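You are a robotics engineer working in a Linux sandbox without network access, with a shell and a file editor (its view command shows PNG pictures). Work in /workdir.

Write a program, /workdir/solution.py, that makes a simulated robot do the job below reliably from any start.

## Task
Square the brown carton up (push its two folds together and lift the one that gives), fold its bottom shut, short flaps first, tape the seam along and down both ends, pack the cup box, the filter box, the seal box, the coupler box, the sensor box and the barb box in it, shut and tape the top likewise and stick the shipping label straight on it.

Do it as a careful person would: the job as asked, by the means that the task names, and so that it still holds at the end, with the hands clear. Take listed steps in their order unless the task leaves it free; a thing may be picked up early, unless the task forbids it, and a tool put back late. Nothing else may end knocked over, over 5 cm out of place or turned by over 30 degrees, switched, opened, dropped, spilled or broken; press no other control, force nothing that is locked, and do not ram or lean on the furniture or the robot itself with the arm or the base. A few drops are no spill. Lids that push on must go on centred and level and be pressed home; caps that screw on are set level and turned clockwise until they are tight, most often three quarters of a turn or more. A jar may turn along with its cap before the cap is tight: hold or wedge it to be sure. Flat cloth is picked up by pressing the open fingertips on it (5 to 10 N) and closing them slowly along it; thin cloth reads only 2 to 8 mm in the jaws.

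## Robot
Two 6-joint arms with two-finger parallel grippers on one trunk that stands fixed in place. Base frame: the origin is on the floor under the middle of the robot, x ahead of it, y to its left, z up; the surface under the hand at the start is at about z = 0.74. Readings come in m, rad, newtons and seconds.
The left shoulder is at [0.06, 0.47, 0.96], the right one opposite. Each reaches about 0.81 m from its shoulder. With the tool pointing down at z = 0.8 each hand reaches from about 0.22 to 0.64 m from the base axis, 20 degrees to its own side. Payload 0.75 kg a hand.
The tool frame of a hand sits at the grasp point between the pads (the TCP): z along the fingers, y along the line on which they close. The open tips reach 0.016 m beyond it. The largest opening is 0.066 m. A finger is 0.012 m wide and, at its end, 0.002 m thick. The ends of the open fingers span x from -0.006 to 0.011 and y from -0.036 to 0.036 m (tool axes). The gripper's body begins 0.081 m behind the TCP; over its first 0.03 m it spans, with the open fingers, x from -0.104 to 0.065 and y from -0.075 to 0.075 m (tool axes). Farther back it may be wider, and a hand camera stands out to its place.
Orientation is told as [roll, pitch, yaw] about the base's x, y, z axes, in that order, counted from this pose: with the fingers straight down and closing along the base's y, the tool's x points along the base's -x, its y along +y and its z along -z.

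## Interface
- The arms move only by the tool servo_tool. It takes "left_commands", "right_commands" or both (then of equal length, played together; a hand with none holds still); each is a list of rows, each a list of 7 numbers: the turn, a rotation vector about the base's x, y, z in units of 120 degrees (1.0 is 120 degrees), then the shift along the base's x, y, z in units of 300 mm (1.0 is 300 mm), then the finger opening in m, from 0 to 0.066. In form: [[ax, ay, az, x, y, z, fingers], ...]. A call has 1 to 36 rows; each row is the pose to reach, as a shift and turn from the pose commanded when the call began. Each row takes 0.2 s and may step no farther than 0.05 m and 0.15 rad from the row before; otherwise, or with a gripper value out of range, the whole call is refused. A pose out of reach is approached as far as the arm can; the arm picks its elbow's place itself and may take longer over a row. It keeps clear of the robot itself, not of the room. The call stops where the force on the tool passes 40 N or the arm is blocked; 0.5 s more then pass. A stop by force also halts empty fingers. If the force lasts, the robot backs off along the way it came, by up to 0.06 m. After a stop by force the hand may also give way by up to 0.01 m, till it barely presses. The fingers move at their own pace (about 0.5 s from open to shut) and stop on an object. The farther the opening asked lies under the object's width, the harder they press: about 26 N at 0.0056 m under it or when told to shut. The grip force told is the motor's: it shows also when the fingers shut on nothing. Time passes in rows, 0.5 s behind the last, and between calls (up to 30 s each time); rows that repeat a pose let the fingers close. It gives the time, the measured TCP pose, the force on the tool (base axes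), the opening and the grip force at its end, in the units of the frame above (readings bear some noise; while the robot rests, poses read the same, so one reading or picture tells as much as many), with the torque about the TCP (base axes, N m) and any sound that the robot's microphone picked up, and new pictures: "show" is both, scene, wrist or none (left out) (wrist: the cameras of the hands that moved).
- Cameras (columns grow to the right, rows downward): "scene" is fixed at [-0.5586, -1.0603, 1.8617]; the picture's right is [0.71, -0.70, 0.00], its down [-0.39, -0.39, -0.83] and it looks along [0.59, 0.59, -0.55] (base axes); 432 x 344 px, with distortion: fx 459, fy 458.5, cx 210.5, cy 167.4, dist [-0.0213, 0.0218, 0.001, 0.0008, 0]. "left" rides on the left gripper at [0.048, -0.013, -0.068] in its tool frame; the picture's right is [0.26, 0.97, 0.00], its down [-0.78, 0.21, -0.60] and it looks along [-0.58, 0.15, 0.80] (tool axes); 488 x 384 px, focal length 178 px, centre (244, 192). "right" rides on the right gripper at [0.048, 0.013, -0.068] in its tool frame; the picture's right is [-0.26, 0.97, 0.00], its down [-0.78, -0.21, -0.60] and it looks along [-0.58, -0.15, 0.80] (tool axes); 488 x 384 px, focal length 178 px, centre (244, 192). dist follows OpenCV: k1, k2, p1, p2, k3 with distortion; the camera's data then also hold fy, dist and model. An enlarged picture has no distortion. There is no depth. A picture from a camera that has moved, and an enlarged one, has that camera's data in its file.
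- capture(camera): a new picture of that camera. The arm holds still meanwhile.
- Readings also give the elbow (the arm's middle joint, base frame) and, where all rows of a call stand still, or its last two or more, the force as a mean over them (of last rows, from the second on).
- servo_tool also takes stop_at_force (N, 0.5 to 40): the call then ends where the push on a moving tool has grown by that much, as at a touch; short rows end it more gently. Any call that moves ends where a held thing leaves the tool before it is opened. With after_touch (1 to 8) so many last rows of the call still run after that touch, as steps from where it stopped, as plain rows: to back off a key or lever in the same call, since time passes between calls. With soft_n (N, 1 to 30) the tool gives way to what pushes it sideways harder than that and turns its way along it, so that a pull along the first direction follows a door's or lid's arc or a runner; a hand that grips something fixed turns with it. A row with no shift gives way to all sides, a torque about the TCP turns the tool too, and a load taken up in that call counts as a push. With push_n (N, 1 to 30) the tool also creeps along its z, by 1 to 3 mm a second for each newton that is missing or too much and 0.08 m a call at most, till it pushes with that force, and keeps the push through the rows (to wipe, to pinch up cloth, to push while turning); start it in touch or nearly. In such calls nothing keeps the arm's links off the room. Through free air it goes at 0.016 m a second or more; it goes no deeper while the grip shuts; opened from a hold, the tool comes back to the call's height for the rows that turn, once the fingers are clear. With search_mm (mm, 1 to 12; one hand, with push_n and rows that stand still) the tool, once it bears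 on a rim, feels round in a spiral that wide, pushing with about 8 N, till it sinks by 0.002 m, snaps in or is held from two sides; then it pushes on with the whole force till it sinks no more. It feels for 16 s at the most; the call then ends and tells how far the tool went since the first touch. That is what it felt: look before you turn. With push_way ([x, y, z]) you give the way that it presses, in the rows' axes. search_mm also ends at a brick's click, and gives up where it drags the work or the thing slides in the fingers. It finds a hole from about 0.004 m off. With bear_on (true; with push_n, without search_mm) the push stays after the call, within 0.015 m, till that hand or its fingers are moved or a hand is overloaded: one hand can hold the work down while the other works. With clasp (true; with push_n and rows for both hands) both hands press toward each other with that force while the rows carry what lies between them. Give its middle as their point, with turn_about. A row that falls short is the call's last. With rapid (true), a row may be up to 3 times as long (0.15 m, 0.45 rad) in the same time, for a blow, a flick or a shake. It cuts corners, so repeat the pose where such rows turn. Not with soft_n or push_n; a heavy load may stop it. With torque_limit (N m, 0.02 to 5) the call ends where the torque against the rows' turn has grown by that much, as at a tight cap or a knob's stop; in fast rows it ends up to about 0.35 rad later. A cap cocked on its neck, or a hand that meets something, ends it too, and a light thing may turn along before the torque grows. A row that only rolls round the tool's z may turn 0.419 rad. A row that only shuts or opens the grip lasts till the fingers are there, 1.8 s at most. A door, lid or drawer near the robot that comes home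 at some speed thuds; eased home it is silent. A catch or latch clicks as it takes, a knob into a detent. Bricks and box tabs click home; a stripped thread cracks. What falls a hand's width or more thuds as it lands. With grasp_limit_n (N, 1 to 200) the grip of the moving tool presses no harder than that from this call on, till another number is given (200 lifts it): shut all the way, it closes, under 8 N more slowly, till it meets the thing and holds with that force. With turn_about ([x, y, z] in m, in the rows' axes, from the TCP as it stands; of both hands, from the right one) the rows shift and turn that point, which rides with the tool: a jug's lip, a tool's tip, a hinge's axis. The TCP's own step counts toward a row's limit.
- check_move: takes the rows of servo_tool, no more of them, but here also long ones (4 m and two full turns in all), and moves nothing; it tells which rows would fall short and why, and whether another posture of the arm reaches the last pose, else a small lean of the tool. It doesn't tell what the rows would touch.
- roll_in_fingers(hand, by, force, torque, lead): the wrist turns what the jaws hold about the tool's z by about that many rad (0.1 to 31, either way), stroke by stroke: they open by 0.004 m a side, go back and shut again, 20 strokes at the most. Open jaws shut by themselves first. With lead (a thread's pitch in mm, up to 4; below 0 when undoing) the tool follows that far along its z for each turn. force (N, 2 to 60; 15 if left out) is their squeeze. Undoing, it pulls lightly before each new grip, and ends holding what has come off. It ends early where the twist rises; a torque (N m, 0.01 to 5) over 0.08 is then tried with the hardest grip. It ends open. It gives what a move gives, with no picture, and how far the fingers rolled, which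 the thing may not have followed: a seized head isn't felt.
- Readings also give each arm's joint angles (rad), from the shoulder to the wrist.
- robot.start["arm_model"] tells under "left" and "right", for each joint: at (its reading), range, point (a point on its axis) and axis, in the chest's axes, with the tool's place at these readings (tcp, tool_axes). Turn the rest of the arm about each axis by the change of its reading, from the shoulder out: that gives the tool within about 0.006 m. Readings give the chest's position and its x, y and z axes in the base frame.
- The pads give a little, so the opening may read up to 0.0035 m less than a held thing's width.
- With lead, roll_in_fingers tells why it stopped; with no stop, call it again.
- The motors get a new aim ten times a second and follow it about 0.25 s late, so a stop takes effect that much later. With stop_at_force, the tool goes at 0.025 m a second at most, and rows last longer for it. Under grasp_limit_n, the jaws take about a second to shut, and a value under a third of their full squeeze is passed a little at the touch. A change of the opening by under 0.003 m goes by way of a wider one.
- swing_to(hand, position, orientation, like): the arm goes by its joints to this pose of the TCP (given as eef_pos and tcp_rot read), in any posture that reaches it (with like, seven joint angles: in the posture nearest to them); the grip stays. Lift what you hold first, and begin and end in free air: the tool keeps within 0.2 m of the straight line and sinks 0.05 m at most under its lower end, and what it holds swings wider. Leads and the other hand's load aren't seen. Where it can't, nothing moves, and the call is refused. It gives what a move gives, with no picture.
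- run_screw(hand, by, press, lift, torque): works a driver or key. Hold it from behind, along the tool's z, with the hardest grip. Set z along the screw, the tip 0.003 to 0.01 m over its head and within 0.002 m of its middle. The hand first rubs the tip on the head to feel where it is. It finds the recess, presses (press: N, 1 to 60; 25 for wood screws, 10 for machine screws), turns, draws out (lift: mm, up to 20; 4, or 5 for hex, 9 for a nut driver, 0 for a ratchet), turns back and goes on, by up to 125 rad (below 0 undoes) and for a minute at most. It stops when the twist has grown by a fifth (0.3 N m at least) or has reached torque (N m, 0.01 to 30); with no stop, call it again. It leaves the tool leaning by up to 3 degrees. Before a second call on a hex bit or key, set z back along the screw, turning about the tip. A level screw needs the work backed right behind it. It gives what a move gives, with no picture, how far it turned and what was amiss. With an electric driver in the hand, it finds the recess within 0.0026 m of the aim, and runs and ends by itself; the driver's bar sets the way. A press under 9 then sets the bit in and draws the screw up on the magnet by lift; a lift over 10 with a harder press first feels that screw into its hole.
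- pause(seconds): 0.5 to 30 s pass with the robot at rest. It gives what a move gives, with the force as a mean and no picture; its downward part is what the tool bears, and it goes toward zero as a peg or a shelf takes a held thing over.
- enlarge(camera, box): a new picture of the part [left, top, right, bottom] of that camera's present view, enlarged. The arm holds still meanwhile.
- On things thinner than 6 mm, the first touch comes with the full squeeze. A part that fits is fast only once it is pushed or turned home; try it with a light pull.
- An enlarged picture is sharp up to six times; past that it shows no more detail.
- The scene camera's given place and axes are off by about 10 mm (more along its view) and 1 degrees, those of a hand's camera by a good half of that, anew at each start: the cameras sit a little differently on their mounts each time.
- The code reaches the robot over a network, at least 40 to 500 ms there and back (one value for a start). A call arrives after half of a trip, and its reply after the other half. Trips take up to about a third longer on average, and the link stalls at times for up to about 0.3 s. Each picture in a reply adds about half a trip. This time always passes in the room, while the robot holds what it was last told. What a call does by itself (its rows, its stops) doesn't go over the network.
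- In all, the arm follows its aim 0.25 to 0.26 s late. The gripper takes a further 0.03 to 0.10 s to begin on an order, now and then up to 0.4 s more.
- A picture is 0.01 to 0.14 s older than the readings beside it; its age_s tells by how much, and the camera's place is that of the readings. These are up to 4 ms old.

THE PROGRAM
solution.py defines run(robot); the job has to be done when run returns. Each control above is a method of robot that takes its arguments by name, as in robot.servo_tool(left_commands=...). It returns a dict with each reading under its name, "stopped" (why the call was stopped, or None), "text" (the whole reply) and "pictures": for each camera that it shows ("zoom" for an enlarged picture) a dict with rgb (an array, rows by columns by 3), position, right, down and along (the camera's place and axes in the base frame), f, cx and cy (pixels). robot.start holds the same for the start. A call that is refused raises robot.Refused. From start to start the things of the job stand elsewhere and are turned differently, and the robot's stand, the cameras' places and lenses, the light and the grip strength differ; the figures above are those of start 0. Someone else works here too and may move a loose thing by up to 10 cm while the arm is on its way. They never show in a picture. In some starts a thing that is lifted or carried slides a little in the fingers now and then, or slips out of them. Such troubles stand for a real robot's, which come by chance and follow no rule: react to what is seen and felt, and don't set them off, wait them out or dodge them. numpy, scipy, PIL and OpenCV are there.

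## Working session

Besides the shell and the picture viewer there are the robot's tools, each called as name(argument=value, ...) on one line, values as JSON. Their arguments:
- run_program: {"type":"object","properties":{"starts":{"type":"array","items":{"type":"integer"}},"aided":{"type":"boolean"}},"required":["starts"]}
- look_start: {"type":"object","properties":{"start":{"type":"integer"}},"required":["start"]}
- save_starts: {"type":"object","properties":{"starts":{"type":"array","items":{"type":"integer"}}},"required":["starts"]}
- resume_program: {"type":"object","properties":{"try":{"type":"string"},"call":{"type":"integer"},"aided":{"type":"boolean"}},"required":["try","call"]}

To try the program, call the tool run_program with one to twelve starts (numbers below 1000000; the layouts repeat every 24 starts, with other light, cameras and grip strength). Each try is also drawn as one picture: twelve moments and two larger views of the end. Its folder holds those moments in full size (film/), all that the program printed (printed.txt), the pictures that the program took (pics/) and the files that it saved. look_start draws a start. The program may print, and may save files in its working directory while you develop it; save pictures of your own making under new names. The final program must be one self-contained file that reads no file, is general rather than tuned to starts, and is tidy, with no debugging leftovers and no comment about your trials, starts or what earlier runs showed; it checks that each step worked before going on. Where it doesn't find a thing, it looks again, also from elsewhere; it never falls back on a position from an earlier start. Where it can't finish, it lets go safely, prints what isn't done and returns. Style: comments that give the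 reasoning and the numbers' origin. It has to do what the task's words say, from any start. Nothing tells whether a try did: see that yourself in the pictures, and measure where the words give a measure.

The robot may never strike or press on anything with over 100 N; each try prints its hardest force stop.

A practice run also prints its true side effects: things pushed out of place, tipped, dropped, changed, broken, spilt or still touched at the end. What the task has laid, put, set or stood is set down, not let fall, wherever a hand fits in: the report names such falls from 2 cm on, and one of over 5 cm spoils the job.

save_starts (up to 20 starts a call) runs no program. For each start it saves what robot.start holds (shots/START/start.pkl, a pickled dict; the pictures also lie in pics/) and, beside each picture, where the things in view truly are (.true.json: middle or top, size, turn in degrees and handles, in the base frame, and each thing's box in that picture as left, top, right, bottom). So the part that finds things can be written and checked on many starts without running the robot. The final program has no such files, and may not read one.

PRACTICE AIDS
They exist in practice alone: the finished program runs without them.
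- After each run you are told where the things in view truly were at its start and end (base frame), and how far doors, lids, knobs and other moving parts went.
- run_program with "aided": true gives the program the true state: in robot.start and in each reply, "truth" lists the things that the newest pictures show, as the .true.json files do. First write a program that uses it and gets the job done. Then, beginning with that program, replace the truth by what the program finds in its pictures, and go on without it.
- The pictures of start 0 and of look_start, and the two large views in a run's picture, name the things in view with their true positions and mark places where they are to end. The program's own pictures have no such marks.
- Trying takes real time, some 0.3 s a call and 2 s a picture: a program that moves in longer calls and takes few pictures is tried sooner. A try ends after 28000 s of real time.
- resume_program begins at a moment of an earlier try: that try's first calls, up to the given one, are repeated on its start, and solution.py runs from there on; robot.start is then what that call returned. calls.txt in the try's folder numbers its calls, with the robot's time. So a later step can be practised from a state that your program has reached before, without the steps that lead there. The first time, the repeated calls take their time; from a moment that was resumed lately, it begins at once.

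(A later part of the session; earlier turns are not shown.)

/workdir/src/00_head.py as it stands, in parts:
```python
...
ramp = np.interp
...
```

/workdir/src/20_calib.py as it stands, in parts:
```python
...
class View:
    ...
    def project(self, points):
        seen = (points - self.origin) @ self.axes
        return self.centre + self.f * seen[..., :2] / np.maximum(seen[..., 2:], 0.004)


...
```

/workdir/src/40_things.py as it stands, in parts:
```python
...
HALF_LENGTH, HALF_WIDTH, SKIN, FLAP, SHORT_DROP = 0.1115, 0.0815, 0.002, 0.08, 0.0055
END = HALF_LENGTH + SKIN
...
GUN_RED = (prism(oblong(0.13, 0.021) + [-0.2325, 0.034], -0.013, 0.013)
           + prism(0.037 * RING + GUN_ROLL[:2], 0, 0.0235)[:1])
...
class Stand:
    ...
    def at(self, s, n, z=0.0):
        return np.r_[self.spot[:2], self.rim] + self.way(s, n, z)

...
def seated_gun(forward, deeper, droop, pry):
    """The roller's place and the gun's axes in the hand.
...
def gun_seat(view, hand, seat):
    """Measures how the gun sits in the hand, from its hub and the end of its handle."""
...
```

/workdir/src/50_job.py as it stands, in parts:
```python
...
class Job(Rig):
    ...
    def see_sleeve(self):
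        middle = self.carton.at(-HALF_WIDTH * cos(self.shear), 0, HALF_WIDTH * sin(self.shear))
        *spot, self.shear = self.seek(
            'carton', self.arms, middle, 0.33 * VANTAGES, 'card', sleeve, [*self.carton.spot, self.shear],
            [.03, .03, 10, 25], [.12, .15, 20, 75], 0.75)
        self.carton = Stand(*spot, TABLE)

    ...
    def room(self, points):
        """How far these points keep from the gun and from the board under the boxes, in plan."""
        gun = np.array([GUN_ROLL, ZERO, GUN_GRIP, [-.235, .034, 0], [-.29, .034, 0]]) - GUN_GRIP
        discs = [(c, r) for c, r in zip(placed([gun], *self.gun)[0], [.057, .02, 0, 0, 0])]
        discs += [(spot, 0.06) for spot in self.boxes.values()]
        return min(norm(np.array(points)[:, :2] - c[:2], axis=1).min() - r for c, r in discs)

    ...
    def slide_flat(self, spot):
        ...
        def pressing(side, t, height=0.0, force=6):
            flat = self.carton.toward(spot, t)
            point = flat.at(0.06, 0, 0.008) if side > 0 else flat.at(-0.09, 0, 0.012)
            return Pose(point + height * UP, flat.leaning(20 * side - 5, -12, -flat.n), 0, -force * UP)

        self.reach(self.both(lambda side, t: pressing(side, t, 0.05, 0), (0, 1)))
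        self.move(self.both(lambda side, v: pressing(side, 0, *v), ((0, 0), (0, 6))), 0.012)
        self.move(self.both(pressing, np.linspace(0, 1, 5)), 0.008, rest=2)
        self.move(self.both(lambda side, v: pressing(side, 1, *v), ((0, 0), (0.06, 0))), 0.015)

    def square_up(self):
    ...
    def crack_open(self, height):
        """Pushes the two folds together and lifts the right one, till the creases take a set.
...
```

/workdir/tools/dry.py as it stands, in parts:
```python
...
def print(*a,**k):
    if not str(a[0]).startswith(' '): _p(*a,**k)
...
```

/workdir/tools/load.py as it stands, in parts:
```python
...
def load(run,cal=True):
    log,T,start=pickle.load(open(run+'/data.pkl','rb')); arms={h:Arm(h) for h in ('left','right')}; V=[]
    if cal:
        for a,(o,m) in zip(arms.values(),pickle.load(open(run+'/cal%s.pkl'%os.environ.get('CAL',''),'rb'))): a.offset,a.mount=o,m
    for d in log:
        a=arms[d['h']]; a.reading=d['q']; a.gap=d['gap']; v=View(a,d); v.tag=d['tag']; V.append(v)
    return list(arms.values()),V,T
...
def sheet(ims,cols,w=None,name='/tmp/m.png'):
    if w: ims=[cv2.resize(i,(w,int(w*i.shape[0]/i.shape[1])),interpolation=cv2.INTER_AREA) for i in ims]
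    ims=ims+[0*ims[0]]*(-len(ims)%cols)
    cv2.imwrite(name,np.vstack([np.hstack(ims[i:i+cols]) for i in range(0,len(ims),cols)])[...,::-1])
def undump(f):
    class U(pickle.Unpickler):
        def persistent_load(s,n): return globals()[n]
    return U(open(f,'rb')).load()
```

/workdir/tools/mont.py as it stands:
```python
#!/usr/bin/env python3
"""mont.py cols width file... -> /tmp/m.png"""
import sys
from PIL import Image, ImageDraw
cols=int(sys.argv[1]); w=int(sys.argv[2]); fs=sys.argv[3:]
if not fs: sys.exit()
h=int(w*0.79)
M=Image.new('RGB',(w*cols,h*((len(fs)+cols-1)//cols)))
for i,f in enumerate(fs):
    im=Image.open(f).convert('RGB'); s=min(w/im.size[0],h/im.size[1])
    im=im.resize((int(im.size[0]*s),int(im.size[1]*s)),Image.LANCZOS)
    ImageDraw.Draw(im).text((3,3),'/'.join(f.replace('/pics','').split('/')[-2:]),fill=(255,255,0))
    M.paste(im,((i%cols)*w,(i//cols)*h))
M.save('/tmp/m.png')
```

```bash
cd /workdir && cat dev/dev.py dev/run.py dev/cfg.py tools/build.sh tools/s.sh tools/o.sh
```

```text
# ================= development layer
import sys,os,pickle,shutil,time,json
np.set_printoptions(precision=3,suppress=True,linewidth=200)
class Spy:
    """wraps the robot: counts calls, keeps the truth"""
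    def __init__(s,robot,n=0):
        s.r=robot; s.n=n; s.T={}; s.start=robot.start; s.Refused=robot.Refused; s.take(robot.start)
        s.real=sys.stdout; sys.stdout=open('out.txt','w',buffering=1); shutil.copy('/workdir/solution.py','sol.py')
    def take(s,r):
        for t in r.get('truth',[]): s.T[t['name'].replace('brown carton ','')]=t
        if 't' in r: s.last=r
        ex=[l for l in r['text'].split('\n') if l and not l.startswith(('left_','right_','chest','t:','taken')) and 'times;' not in l and 'joints allow' not in l]
        if len(ex)==1 and 'heard' in ex[0]: print(' '+ex[0].replace('heard: ','').replace('rip','r').replace(', ',''),end='')
        elif ex: print('  [%d]'%s.n,'; '.join(ex).replace('heard: ',''),end='' if len(ex)==1 and 'heard' in ex[0] else '\n')
        return r
    def __getattr__(s,k):
        def f(**kw):
            s.n+=1; return s.take(getattr(s.r,k)(**kw))
        return f
def dump(obj,f):
    class P(pickle.Pickler):
        def persistent_id(s,o): return o.__name__ if isinstance(o,type) and o.__module__==Arm.__module__ else None
    with open(f,'wb') as h: P(h).dump(obj)
def undump(f):
    class U(pickle.Unpickler):
        def persistent_load(s,n): return globals()[n]
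    return U(open(f,'rb')).load()
import glob,traceback
CFG=dict(plan=None,stop=None,zoom=True,fine=())
exec(open('/workdir/dev/cfg.py').read(),CFG)
START=int(os.getcwd().split('start')[-1].split('_')[0]); RUN=os.path.basename(os.getcwd())
HOOK='survey slide_flat crack_open open_sleeve stand_up bring_to_gun fold_short_flaps hold_seam take_gun run_tape put_gun_back check_tape turn_back turn_over spread_flaps pack take_label lay_label press_label stick_label'.split()
def w180(a,m=180): return (a+m/2)%m-m/2
def mm(v): return ' '.join('%.0f'%(1e3*x) for x in v)
def zoom(job,c=None,half=.22,tag=''):
    p=job.scene
    if c is None: c=np.r_[job.carton.spot[:2],max(.8,job.carton.rim)]
    v=np.asarray(c)-p['position']; z=v@p['along']; u=p['cx']+p['f']*(v@p['right'])/z; w=p['cy']+p['f']*(v@p['down'])/z; h=half*p['f']/z
    r=job.robot.enlarge(camera='scene',box=[int(max(0,u-h)),int(max(0,w-h*.8)),int(min(432,u+h)),int(min(344,w+h*.8))])
    im=r['pictures']['zoom']['rgb'][...,::-1].copy(); os.makedirs('z',exist_ok=True); cv2.imwrite('z/%03d_%s.jpg'%(job.robot.n,tag),im)
    return {t['name'].replace('brown carton ',''):t for t in r.get('truth',[])}
TOLD={}
def tell(job,T):
    s=''
    def new(k,v):
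        old=TOLD.get(k); TOLD[k]=v; return '' if v==old else v
    if 'brown carton' in T: t=T['brown carton']; s+=new('c',' C %s y%.0f t%.0f'%(mm(t['centre']),t['yaw'],t['tilt']))
    for k in('bottom','top'):
        v=['%.0f'%T[n]['now'] if n in T else '-' for n in('%s %s flap'%(w,k) for w in('left','right','front','back'))]
        if set(v)-{'-','0'}: s+=new(k,' %s[%s]'%(k[0],' '.join(v) if set(v)-{'-','90','89'} else 'shut'))
    if 'left wall' in T: s+=new('sq',' sq%.0f'%T['left wall']['now'] if abs(T['left wall']['now']-89)>2.5 else ' sq')
    if 'shipping label' in T and T['shipping label']['centre'][1]>-.33: t=T['shipping label']; s+=' label %s y%.0f t%.0f %s'%(mm(t['centre']),t['yaw'],t['tilt'],t['foot_top_z'])
    if job.right.holds=='tape gun' and 'handles' in T.get('red tape gun',{}): s+=' GUN %.0f %.0f d%.0f p%.0f'%tuple(trueseat(job,T)*[1e3,1e3,1,1])
    return s
def trueseat(job,T):
    t=T['red tape gun']; p,R=job.right.now()[:2]; h=(np.array(t['handles'][0])-p)@R; d=(np.array(t['centre'])-t['handles'][0])@R
    droop=np.degrees(np.arcsin(np.clip(d[2]/.0935,-1,1))); pry=heading(d)+np.degrees(np.arctan2(.017,.0935*cos(droop)))
    o,G=seated_gun(0,0,droop,pry); e=h-o-G@[-.235,.034,0]
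    return np.array([e[0],e[2],droop,pry])
def closeup(job,arm,c,half,tag=''):
    v=job.look([arm])[0]; u=v.project(c); h=half*v.f/((c-v.origin)@v.axes[:,2])
    r=job.robot.enlarge(camera=arm.name,box=[int(max(0,u[0]-h)),int(max(0,u[1]-h*.8)),int(min(488,u[0]+h)),int(min(384,u[1]+h*.8))])
    p=r['pictures']['zoom']; os.makedirs('c',exist_ok=True); cv2.imwrite('c/%03d_%s.jpg'%(job.robot.n,tag),p['rgb'][...,::-1].copy()); dump((View(arm,p),v,job.carton),'c/%03d_%s.pkl'%(job.robot.n,tag))
    print('closeup',p['rgb'].shape,p['f'],p['cx'],p['cy'],u.round(),np.round(p['along']@v.axes,2))
def corners(job):
    s=''
    for a in job.arms:
        p,R=a.now()[:2]; c=[job.carton.local(p+k*R[:,1]*a.gap/2-.006*R[:,0]) for k in(1,-1)]
        s+=' %s s%.1f/%.1f z%.1f/%.1f'%(a.name[0],c[0][0]*1e3,c[1][0]*1e3,c[0][2]*1e3,c[1][2]*1e3)
    T=zoom(job,job.right.now().p,.07); return s+' sq%s tilt%s %s'%(T.get('left wall',{}).get('now'),T.get('brown carton',{}).get('tilt'),T.get('brown carton',{}).get('centre'))
def keep(job):
    d={k:v for k,v in job.__dict__.items() if k!='robot'}
    dump((d,job.robot.n,job.robot.T,job.robot.last['t'],np.r_[job.robot.last['left_joint angles'],job.robot.last['right_joint angles']]),'/workdir/states/%s_%d.pkl'%(RUN,job.robot.n))
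def hook(name):
    f=getattr(Job,name)
    def g(job,*a,**k):
        try: r=f(job,*a,**k)
        except Mishap as e:
            print('!! %s: %s'%(name,e)); zoom(job,tag='MISHAP_'+name); keep(job); raise
        s=tell(job,zoom(job,tag=name)) if CFG['zoom'] and (name!='pack' or a[0]=='barb') else ''
        print('[%d] %.0fs %s%s'%(job.robot.n,job.robot.last['t'],name,s)); keep(job)
        if name=='survey': pickle.dump((job.robot.T,job.edge),open('/workdir/states/lay%d.pk'%(START%24),'wb')) if job.robot.T else 0
        if CFG['stop']==name: raise SystemExit
        return r
    setattr(Job,name,g)
for n in HOOK: hook(n)
_find=find; FOUND=[]
def find(views,colour,shape,guess,*a,**k):
    v,q=_find(views,colour,shape,guess,*a,**k); FOUND.append((views,colour,shape(*v),v,q)); return v,q
_seek=Job.seek
def seek(job,name,*a,**k):
    FOUND.clear()
    try: return _seek(job,name,*a,**k)
    finally:
      if FOUND:
        views,colour,faces,v,q=FOUND[-1]; T=job.robot.T; s=''
        t=T.get({'carton':'brown carton inside','tape gun':'red tape gun','label':'shipping label'}.get(name,name))
        if t and 'carton' not in name:
            c=np.array(t['handles'][0])+.052*yawed(t['yaw'])[:,0] if name=='tape gun' else np.array(t['centre']); s=' err %s %.0f°'%(mm(v[:2]-c[:2]),w180(v[2]-t['yaw'],90))
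        if len(FOUND)>1 or CFG.get('loud'): print('   see %s: %s %s q%s%s'%(name,mm(v[:2]),np.round(v[2:]),' '.join('%.2f'%f[4] for f in FOUND),s))
        os.makedirs('v',exist_ok=True)
        dump((views,colour,faces,v,q,T),'v/%03d_%s.pkl'%(job.robot.n,name.split()[0]))
        for i,w in enumerate(views):
            im=w.rgb[...,::-1].copy(); cv2.polylines(im,[w.project(f).round().astype(np.int32) for f in faces],True,(0,255,0),1); cv2.imwrite('v/%03d_%s%d.jpg'%(job.robot.n,name.split()[0],i),im)
Job.seek=seek
_ss=Job.see_seat
def see_seat(job):
    FOUND.clear()
    try: _ss(job)
    finally:
        t=trueseat(job,job.robot.T) if 'red tape gun' in job.robot.T else np.zeros(4); os.makedirs('v',exist_ok=True); dump((FOUND[-1][0],job.right.now(),t),'v/%03d_seat.pkl'%job.robot.n)
        print('   seat %.0f %.0f d%.1f p%.1f'%tuple(job.seat*[1e3,1e3,1,1]),'true %.0f %.0f d%.1f p%.1f'%tuple(t*[1e3,1e3,1,1]),'q%.2f'%FOUND[-1][4])
Job.see_seat=see_seat
_taped=taped; NT=[0]
def taped(view,c):
    NT[0]+=1; os.makedirs('v',exist_ok=True); dump((view,c),'v/t%d_seam.pkl'%NT[0]); cv2.imwrite('v/t%d_seam.jpg'%NT[0],view.rgb[...,::-1].copy()); return _taped(view,c)
OFF=open('/workdir/solution.py').read().split('\n').index('# '+'-'*64+' the job')
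_play=Rig.play
def play(job,tracks,rest=0):
    f=sys._getframe(1)
    while f.f_code.co_name in('move','grip','travel','approach','reach','park','glide','fly'): f=f.f_back
    n=len(next(iter(tracks.values()))); m=CFG.get('chunk',999)
    if f.f_code.co_name in CFG['fine'] and n>m*1.4:
        for i in range(0,n,m): play1(job,{a:t[i:i+m] for a,t in tracks.items()},rest*(i+m>=n),f)
    else: play1(job,tracks,rest,f)
def play1(job,tracks,rest,f):
    try: _play(job,tracks,rest)
    finally:
        s=''; fine=f.f_code.co_name in CFG['fine']
        for a in tracks:
            n=a.now(); p,R=a.chain(a.posture.q)[:2]; e=n.p+n.R@a.point-p-R@a.point; dq=abs(a.reading+a.offset-a.posture.q).max()
            if fine or (norm(e)>.012 or dq>.2) and f.f_lineno>OFF: s+=' %s %s dq%.2f g%.0f'%(a.name[0],mm(e),dq,1e3*a.gap)
        if fine: s=eval(CFG['probe'],{**globals(),'job':job,'s':s}) if CFG.get('probe') else s+tell(job,zoom(job,tag=str(f.f_lineno-OFF)))
        if s: print('    [%d] %s:%d%s'%(job.robot.n,f.f_code.co_name,f.f_lineno-OFF,s))
Rig.play=play
_run=globals().get('run')
def run(robot):
    robot=Spy(robot); t0=time.time()
    Job.scene=robot.start['pictures'].get('scene') or pickle.load(open('/workdir/states/scene%d.pkl'%START,'rb'))
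    if robot.start['t']==0: pickle.dump({k:v for k,v in Job.scene.items() if k!='rgb'},open('/workdir/states/scene%d.pkl'%START,'wb'))
    try:
        if robot.start['t']==0 and _run and not CFG['plan']: return _run(robot)
        job=Job(robot)
        if robot.start['t']>0:
            q=np.r_[robot.start['left_joint angles'],robot.start['right_joint angles']]
            S=[undump(f) for f in sorted(glob.glob('/workdir/states/*_start%d_*.pkl'%START))[::-1]]
            d,robot.n,T,t,q1=min(S,key=lambda s:abs(s[3]-robot.start['t'])+100*abs(q-s[4]).max()); job.__dict__.update(d); robot.T={**T,**robot.T}
            for a in job.arms:
                for k,v in Arm(a.name).__dict__.items(): a.__dict__.setdefault(k,v)
                if len(a.command)==2: a.command=Pose(*a.command,a.posture.gap)
            print('resumed',robot.n,'dt %.1f dq %.3f'%(t-robot.start['t'],abs(q-q1).max()))
        plan=CFG['plan']
        if isinstance(plan,dict): plan=plan[START]
        if isinstance(plan,str): exec(plan,{**globals(),'job':job,'self':job,'rest':lambda k:[f() for _,f in job.steps()[k:]]})
        else: [f() for _,f in job.steps()]
    except SystemExit: pass
    except Mishap as e: print('MISHAP',e)
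    except Exception: print(traceback.format_exc()[-900:])
    finally: print('real %.0fs'%(time.time()-t0))
plan='job.see_sleeve(); job.crack_open(.007)'
fine=('crack_open','arc','feel_table'); chunk=99; probe='corners(job)'
#!/bin/bash
cd /workdir
if [ "$1" = final ]; then cat src/*.py > solution.py; else cat src/*.py dev/dev.py ${1:-dev/run.py} > solution.py; fi
python3 -c "import ast;ast.parse(open('solution.py').read())"
#!/bin/bash
# s.sh [run number] [extra grep pattern]: the troubles of a batch
cd /workdir/runs; n=${1:-.}; [ "$n" = . ] && n=$(ls -d * | tail -1 | cut -c1-3)
for d in $(ls -dv ${n}_*); do echo "== $d $(grep -o '\] [0-9]*s [a-z_]*' $d/out.txt | tail -1)"; grep -E "Trying|Not done|Traceback|Error${2:+|$2}" $d/out.txt | cut -c1-${W:-130} | uniq -c | sed 's/^ *1 //' | head -${H:-8}; done
#!/bin/bash
# o.sh [run-glob] [cols] [width] [picture-glob]: out.txt of the last run(s) and a montage
cd /workdir/runs; n=$(ls -d * | tail -1 | cut -c1-3); g=${1:-.}; [ "$g" = . ] && g="${n}_*"
for d in $g; do echo "== $d"; sed "s/ [bt]\[[-0 ]*\]//g; s/ dq0.0[012]//g" $d/out.txt | cut -c1-150; done; rm -f /tmp/m.png; /workdir/tools/mont.py ${2:-5} ${3:-300} $(for d in $g; do ls $d/${4:-z/*}.jpg 2>/dev/null; done)
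```

```bash
cd /workdir && cp -r src bak/src_$(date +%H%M) && python3 - <<'E'
import re
p='src/50_job.py'; s=open(p).read()
s=s.replace("""        flat = self.carton

        def hand(side, angle=2.0, squeeze=0.0, down=0.0, out=-0.004, up=0.0):
            lean = ramp(angle, [10, 60], [16, 32])
""","""        flat = self.carton
        # Over the gun's roll the right hand has to stand straighter, or its camera would rest on it.
        crowded = self.room([flat.at(-END - 2 * HALF_WIDTH - out, 0) for out in (0.07, 0.11)]) < 0.04

        def hand(side, angle=2.0, squeeze=0.0, down=0.0, out=-0.004, up=0.0):
            lean = ramp(angle, [10, 60], [16, 32])
            if crowded and side < 0 and angle < 5:
                lean = ramp(out, [0, 0.014], [12.5, 7])
""")
open(p,'w').write(s)
E
cat > dev/cfg.py <<'E'
plan='job.see_sleeve(); job.crack_open(.007); print(job.right.shoulder); job.see_sleeve(); print(job.shear)'
E
tools/build.sh; grep -n "\] .*s [a-z_]*" runs/067_start7/out.txt | head -5; grep -n "\] .*s [a-z_]*" runs/067_start9/out.txt | head -5; ls runs/067_start3 runs/067_start3/pics | head -20; ls runs/067_start3/pics | tail -22;  grep -n -B1 -A3 packed runs/067_start3/out.txt | cut -c1-150 | head -30
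```

```text
1:[50] 103s survey C 480 125 742 y-93 t0 sq2
3:[58] 133s slide_flat C 410 137 742 y-89 t0
7:[77] 170s crack_open C 407 123 742 y-88 t0 b[- -0 - 0]
8:   closer 8 10.2[97] 215s crack_open C 407 128 742 y-87 t0 b[0 -0 - -] sq16
9:[107] 250s open_sleeve C 414 26 742 y-88 t0 b[- -0 - 0] t[- -0 - 0]
1:[50] 99s survey C 418 127 742 y-89 t0 sq2
3:[58] 123s slide_flat C 394 143 742 y-87 t0 b[0 -0 0 0]
7:[77] 158s crack_open C 393 128 742 y-87 t0 b[0 -0 - 0]
11:[96] 196s crack_open C 393 114 742 y-86 t0
16:[116] 240s crack_open C 394 103 742 y-86 t0
runs/067_start3:
calls.txt
film
film.png
out.txt
pics
printed.txt
sol.py
solution.py
v
z

runs/067_start3/pics:
000_left.json
000_left.png
000_right.json
000_right.png
000_scene.json
000_scene.png
005_left.json
340_left.json
340_left.png
349_left.json
349_left.png
350_zoom.json
350_zoom.png
356_left.json
356_left.png
358_left.json
358_left.png
360_left.json
360_left.png
361_zoom.json
361_zoom.png
368_left.json
368_left.png
370_left.json
370_left.png
372_left.json
372_left.png
373_zoom.json
373_zoom.png
20-[256] 706s spread_flaps C 459 98 790 y-93 t90 t[-32 - -44 -43]
21:   packed [-4.  2.] 2 0.74
22-[267] 731s pack
23:   packed [-4.  0.] 3 0.72
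24-[278] 758s pack
25:   packed [ 1. -2.] 2 0.43
26-[289] 785s pack
27:   packed [25. 13.] 63 0.02
28-!! pack: the coupler box is not in its place
29-Trying to pack the coupler box: the coupler box is not in its place.
30-   see coupler box: 471 627 [-16.] q-0.01 -0.01 -0.01 -0.01 -0.01 -0.01 err 124 513 -12°
```

resume_program(try="067_start9", call=58, aided=true)

```text
start 9: the program ran to its end; ended at 172 s after 23 calls; force stops 0; side effects: none; picture: runs/070_start9/film.png
truly, at the start (base frame, m): brown carton middle [0.418, 0.127, 0.742], turned -89.0 degrees; cup box middle [0.605, 0.436, 0.765], turned 126.0 degrees; brown carton inside top [0.376, 0.126, 0.823], turned -89.0 degrees; filter box middle [0.553, 0.517, 0.765], turned 119.0 degrees; seal box middle [0.538, 0.393, 0.765], turned 121.0 degrees; coupler box middle [0.486, 0.473, 0.765], turned 128.0 degrees; sensor box middle [0.471, 0.349, 0.765], turned 127.0 degrees; barb box middle [0.419, 0.429, 0.765], turned 120.0 degrees; shipping label middle [0.504, -0.39, 0.815], turned -84.0 degrees; brown carton back bottom flap middle [0.332, -0.034, 0.751], turned to 0.0 degrees (shut 90.0, open 0.0); brown carton front bottom flap middle [0.329, 0.126, 0.742], turned to 0.0 degrees (shut 90.0, open 0.0); brown carton left bottom flap middle [0.333, 0.156, 0.748], turned to 0.0 degrees (shut 90.0, open 0.0); brown carton back wall middle [0.421, -0.033, 0.751], turned to 178.0 degrees (shut 90.0, open 0.0); parts board middle [0.519, 0.437, 0.744], turned 123.0 degrees; brown carton left wall middle [0.418, 0.157, 0.748], turned to 2.0 degrees (shut 90.0, open 0.0); brown carton back top flap middle [0.509, -0.032, 0.751], turned to 0.0 degrees (shut 90.0, open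 0.0)
truly, at the end (base frame, m): brown carton middle [0.395, 0.145, 0.742], turned -88.0 degrees; cup box middle [0.605, 0.436, 0.765], turned 126.0 degrees; brown carton inside top [0.353, 0.144, 0.823], turned -88.0 degrees; filter box middle [0.553, 0.517, 0.765], turned 119.0 degrees; seal box middle [0.538, 0.393, 0.765], turned 121.0 degrees; coupler box middle [0.486, 0.473, 0.765], turned 128.0 degrees; sensor box middle [0.471, 0.349, 0.765], turned 127.0 degrees; barb box middle [0.419, 0.429, 0.765], turned 120.0 degrees; shipping label middle [0.504, -0.39, 0.815], turned -84.0 degrees; brown carton back bottom flap middle [0.312, -0.011, 0.79], turned to 0.0 degrees (shut 90.0, open 0.0); brown carton right bottom flap middle [0.317, -0.045, 0.764], turned to -0.0 degrees (shut 90.0, open 0.0); brown carton left bottom flap middle [0.309, 0.176, 0.768], turned to 0.0 degrees (shut 90.0, open 0.0); brown carton back wall middle [0.401, -0.008, 0.79], turned to 163.8 degrees (shut 90.0, open 0.0); brown carton left wall middle [0.394, 0.179, 0.768], turned to 16.2 degrees (shut 90.0, open 0.0); brown carton right wall middle [0.402, -0.042, 0.764], turned to 16.2 degrees (shut 90.0, open 0.0); red tape gun middle [0.45, -0.21, 0.769], turned -5.0 degrees
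truly, parts that move: brown carton back bottom flap turns from 90 (shut) to 0 (open) degrees: 0 at the start, 0 to 0 on the way, 0 at the end; brown carton front bottom flap turns from 90 (shut) to 0 (open) degrees: 0 at the start, 0 to 0.1 on the way, 0.1 at the end; brown carton left bottom flap turns from 90 (shut) to 0 (open) degrees: 0 at the start, 0 to 0 on the way, 0 at the end; brown carton back wall turns from 90 (shut) to 0 (open) degrees: 178 at the start, 144.3 to 178 on the way, 163.8 at the end; brown carton left wall turns from 90 (shut) to 0 (open) degrees: 2 at the start, 2 to 35.8 on the way, 16.2 at the end; brown carton back top flap turns from 90 (shut) to 0 (open) degrees: 0 at the start, 0 to 0 on the way, 0 at the end; brown carton left top flap turns from 90 (shut) to 0 (open) degrees: 0 at the start, 0 to 0 on the way, 0 at the end; brown carton front top flap turns from 90 (shut) to 0 (open) degrees: 0 at the start, 0 to 0 on the way, 0 at the end
```

```bash
cd /workdir && cat runs/070_start9/out.txt | cut -c1-150; ls runs/067_start3/pics | grep png | sed -n '/26[0-9]/,/30[0-9]/p' | tr '\n' ' '; tools/mont.py 4 400 runs/067_start3/pics/{267,278,289,299,300,301}_left.png 2>/dev/null || tools/mont.py 4 400 $(ls runs/067_start3/pics/{267,278,289,299,300,301}_left.png 2>/dev/null)
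```

```text
resumed 58 dt -0.1 dq 0.003
   closer 8 7.7[78] 165s crack_open C 395 145 742 y-88 t0 b[0 -0 - -] sq16
[ 0.06  -0.47   0.962]
15.673913534105045
real 37s
267_zoom.png 269_left.png 270_right.png 280_zoom.png 283_left.png 284_right.png 299_left.png 300_right.png 
```

View /tmp/m.png

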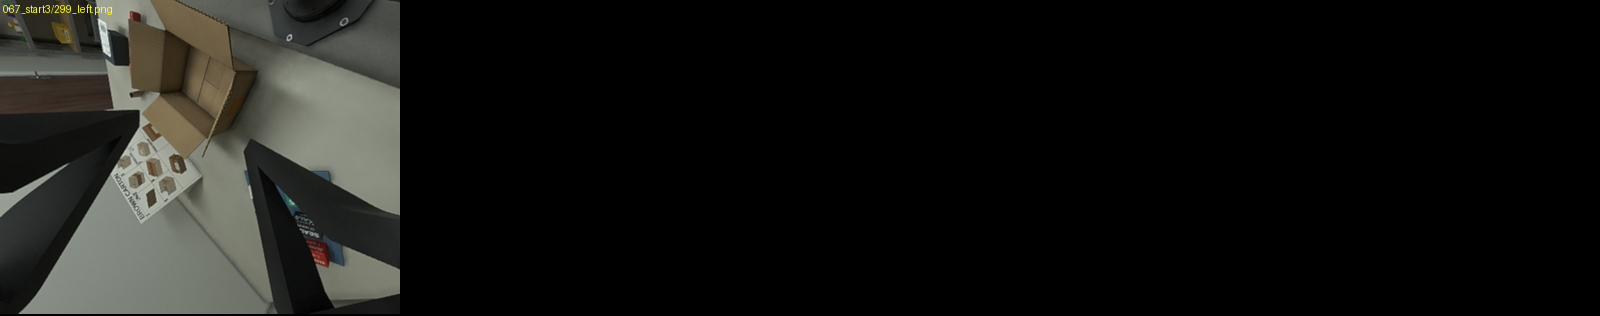

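```bash
cd /workdir && tools/mont.py 4 400 runs/067_start3/pics/{313,325,337,349}_left.png; ls runs/067_start3/pics | grep png | sed -n '/30[0-9]/,$p' | tr '\n' ' '
```

```text
300_right.png 302_zoom.png 305_left.png 314_left.png 316_left.png 326_left.png 328_left.png 337_left.png 340_left.png 349_left.png 350_zoom.png 356_left.png 358_left.png 360_left.png 361_zoom.png 368_left.png 370_left.png 372_left.png 373_zoom.png Traceback (most recent call last):
  File "/workdir/tools/mont.py", line 10, in <module>
    im=Image.open(f).convert('RGB'); s=min(w/im.size[0],h/im.size[1])
       ~~~~~~~~~~^^^
    fp = builtins.open(filename, "rb")
FileNotFoundError: [Errno 2] No such file or directory: 'runs/067_start3/pics/313_left.png'
```

View /tmp/m.png

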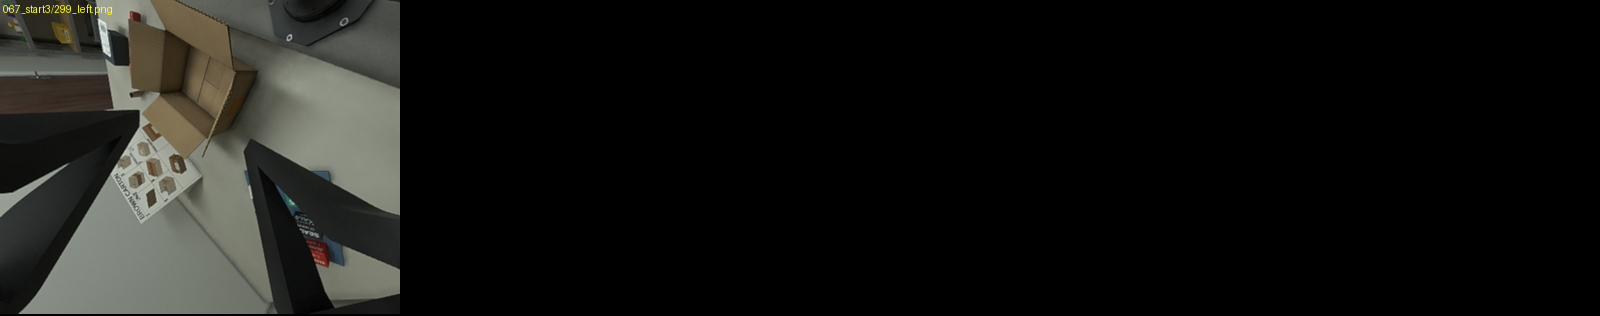

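```bash
cd /workdir && tools/mont.py 4 400 runs/067_start3/pics/{314,326,337,349}_left.png
```

```text
(no output)
```

View /tmp/m.png

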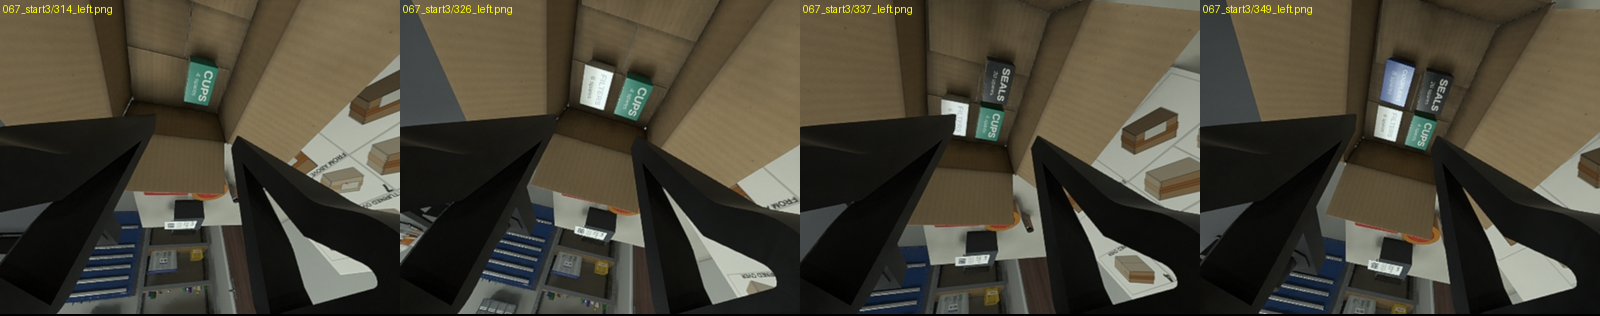

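```bash
cd /workdir && grep -n -A3 "seat" runs/067_start1/out.txt | cut -c1-170 | head -20; ls runs/06*/v/*seat.pkl | wc -l; cat tools/load.py; cat > /tmp/a.py <<'E'
exec(open('tools/load.py').read())
import glob
ims=[]
for f in sorted(glob.glob('runs/067_start1/v/*seat.pkl')):
    vs,hand,t=undump(f); v=vs[0]; im=v.rgb[...,::-1].copy()
    roller,G=seated_gun(*t)
    for face in GUN_RED: cv2.polylines(im,[v.project(hand.p+(roller+face@G.T)@hand.R.T).round().astype(np.int32)],True,(0,255,0),1)
    ims.append(np.hstack([v.rgb[:260,100:400,::-1],im[:260,100:400]]))
cv2.imwrite('/tmp/m.png',cv2.resize(np.hstack(ims[:2]),None,fx=1.3,fy=1.3))
E
python3 /tmp/a.py
```

```text
12:   seat -3 -1 d0.5 p0.0 true -5 -7 d1.3 p0.9 q0.89
13: r r r <3 p-4> r r rr rr <2 p0> <3 p0> r rr rr r <2 p-0> r r r <7 p0> snap   seat -3 2 d1.0 p0.0 true -4 -6 d0.3 p1.4 q0.90
14-[192] 538s run_tape C 341 -68 869 y-33 t90 GUN -5 -7 d0 p1
15-  [196] stopped in row 27 (right hand): the held thing left the tool; the commanded pose is now the measured one
16-!! put_gun_back: the tape gun slipped out
--
21:   seat 1 10 d11.0 p0.0 true -1 3 d11.5 p0.9 q0.87
22: r r r <6 p-2> r r r rr <4 p0> <3 p0> r r rrr r <2 p-0> r r r <5 p0> snap   seat 3 8 d-3.0 p0.0 true 2 2 d10.6 p1.4 q0.92
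23-[270] 784s run_tape C 342 -69 869 y-33 t90 GUN 1 2 d11 p1
24-[278] 811s put_gun_back
25-   tape [23 23 24 24 25 25 25 23 23 21 19 20] 1.0
30
import glob,pickle,sys,time,os
exec(''.join(open(f).read() for f in sorted(glob.glob('/workdir/src/*.py'))))
np.set_printoptions(precision=2,suppress=True,linewidth=200)
def load(run,cal=True):
    log,T,start=pickle.load(open(run+'/data.pkl','rb')); arms={h:Arm(h) for h in ('left','right')}; V=[]
    if cal:
        for a,(o,m) in zip(arms.values(),pickle.load(open(run+'/cal%s.pkl'%os.environ.get('CAL',''),'rb'))): a.offset,a.mount=o,m
    for d in log:
        a=arms[d['h']]; a.reading=d['q']; a.gap=d['gap']; v=View(a,d); v.tag=d['tag']; V.append(v)
    return list(arms.values()),V,T
RUNS=sorted(glob.glob('/workdir/runs/04[34]_*'))
def sheet(ims,cols,w=None,name='/tmp/m.png'):
    if w: ims=[cv2.resize(i,(w,int(w*i.shape[0]/i.shape[1])),interpolation=cv2.INTER_AREA) for i in ims]
    ims=ims+[0*ims[0]]*(-len(ims)%cols)
    cv2.imwrite(name,np.vstack([np.hstack(ims[i:i+cols]) for i in range(0,len(ims),cols)])[...,::-1])
def undump(f):
    class U(pickle.Unpickler):
        def persistent_load(s,n): return globals()[n]
    return U(open(f,'rb')).load()
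```

View /tmp/m.png

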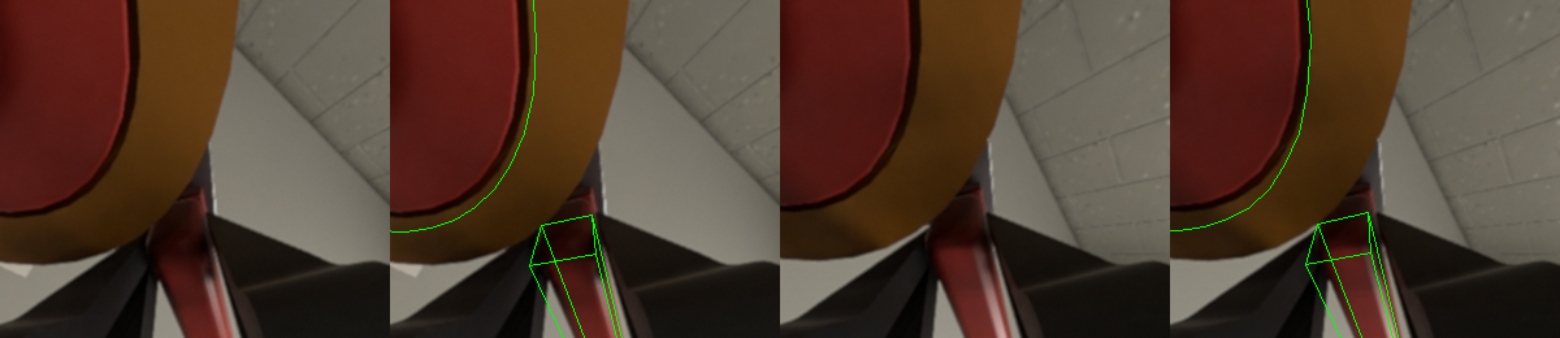

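```bash
cd /workdir && cat > tools/tseat.py <<'E'
exec(open('tools/load.py').read())
ims=[]
for f in sorted(glob.glob('runs/*/v/*seat.pkl')):
    vs,hand,t=undump(f); v=vs[0]
    if not t.any(): continue
    try: s=np.array(gun_seat(v,hand,[0,0,0,t[3] if abs(t[3])>3 else 0]))
    except Mishap: s=np.full(4,np.nan)
    e=(s-t)*[1e3,1e3,1,1]
    print('%.0f/%.1f'%(t[2],e[2]),end='  ')
    if not abs(e[2])<3 : print('<<',f); ims.append(v.rgb[150:384,150:350])
if ims: sheet(ims,6,300)
E
python3 tools/tseat.py
```

```text
4/-0.9  3/-1.1  -0/0.4  4/-1.4  3/0.9  1/-0.8  0/0.7  12/-0.5  11/-11.1  << runs/067_start1/v/268_seat.pkl
1/-1.4  1/-1.1  -0/-0.1  1/-0.8  0/0.3  4/-0.5  3/-0.6  2/-1.3  -1/-0.5  1/-1.6  -1/0.2  0/0.2  -1/0.7  0/-0.6  2/-0.5  0/-1.0  -0/-0.6  1/-1.3  1/-0.4  -0/1.1  1/0.7  
```

View /tmp/m.png

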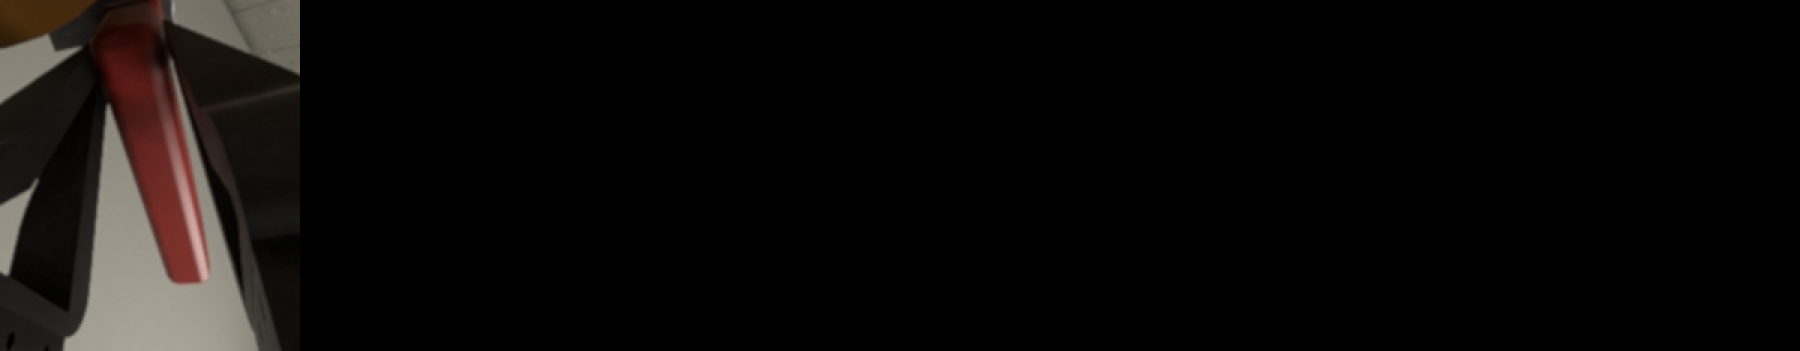

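```bash
cd /workdir && cat > /tmp/a.py <<'E'
exec(open('tools/load.py').read())
ims=[]
fs=sorted(glob.glob('runs/*/v/*seat.pkl'))
for f in ['runs/067_start1/v/268_seat.pkl']+fs[0:30:3]:
    vs,hand,t=undump(f); v=vs[0]; im=cv2.resize(v.rgb,None,fx=2,fy=2)
    s=gun_seat(v,hand,[0,0,0,0])
    def held(P,d):
        r,G=seated_gun(s[0],s[1],d,0); return v.project(hand.p+(r+np.array(P)@G.T)@hand.R.T)*2
    cv2.polylines(im,[held([[-.22,.034,.013],[-.5,.034,.013]],0).astype(np.int32)],False,(0,255,0),1)
    for d in range(-30,45,10): cv2.circle(im,tuple(held([-.296,.034,.012],d).astype(int)),2,(0,0,255),-1)
    ims.append(im[340:768,420:640])
sheet(ims,11,150)
E
python3 /tmp/a.py
```

```text
(no output)
```

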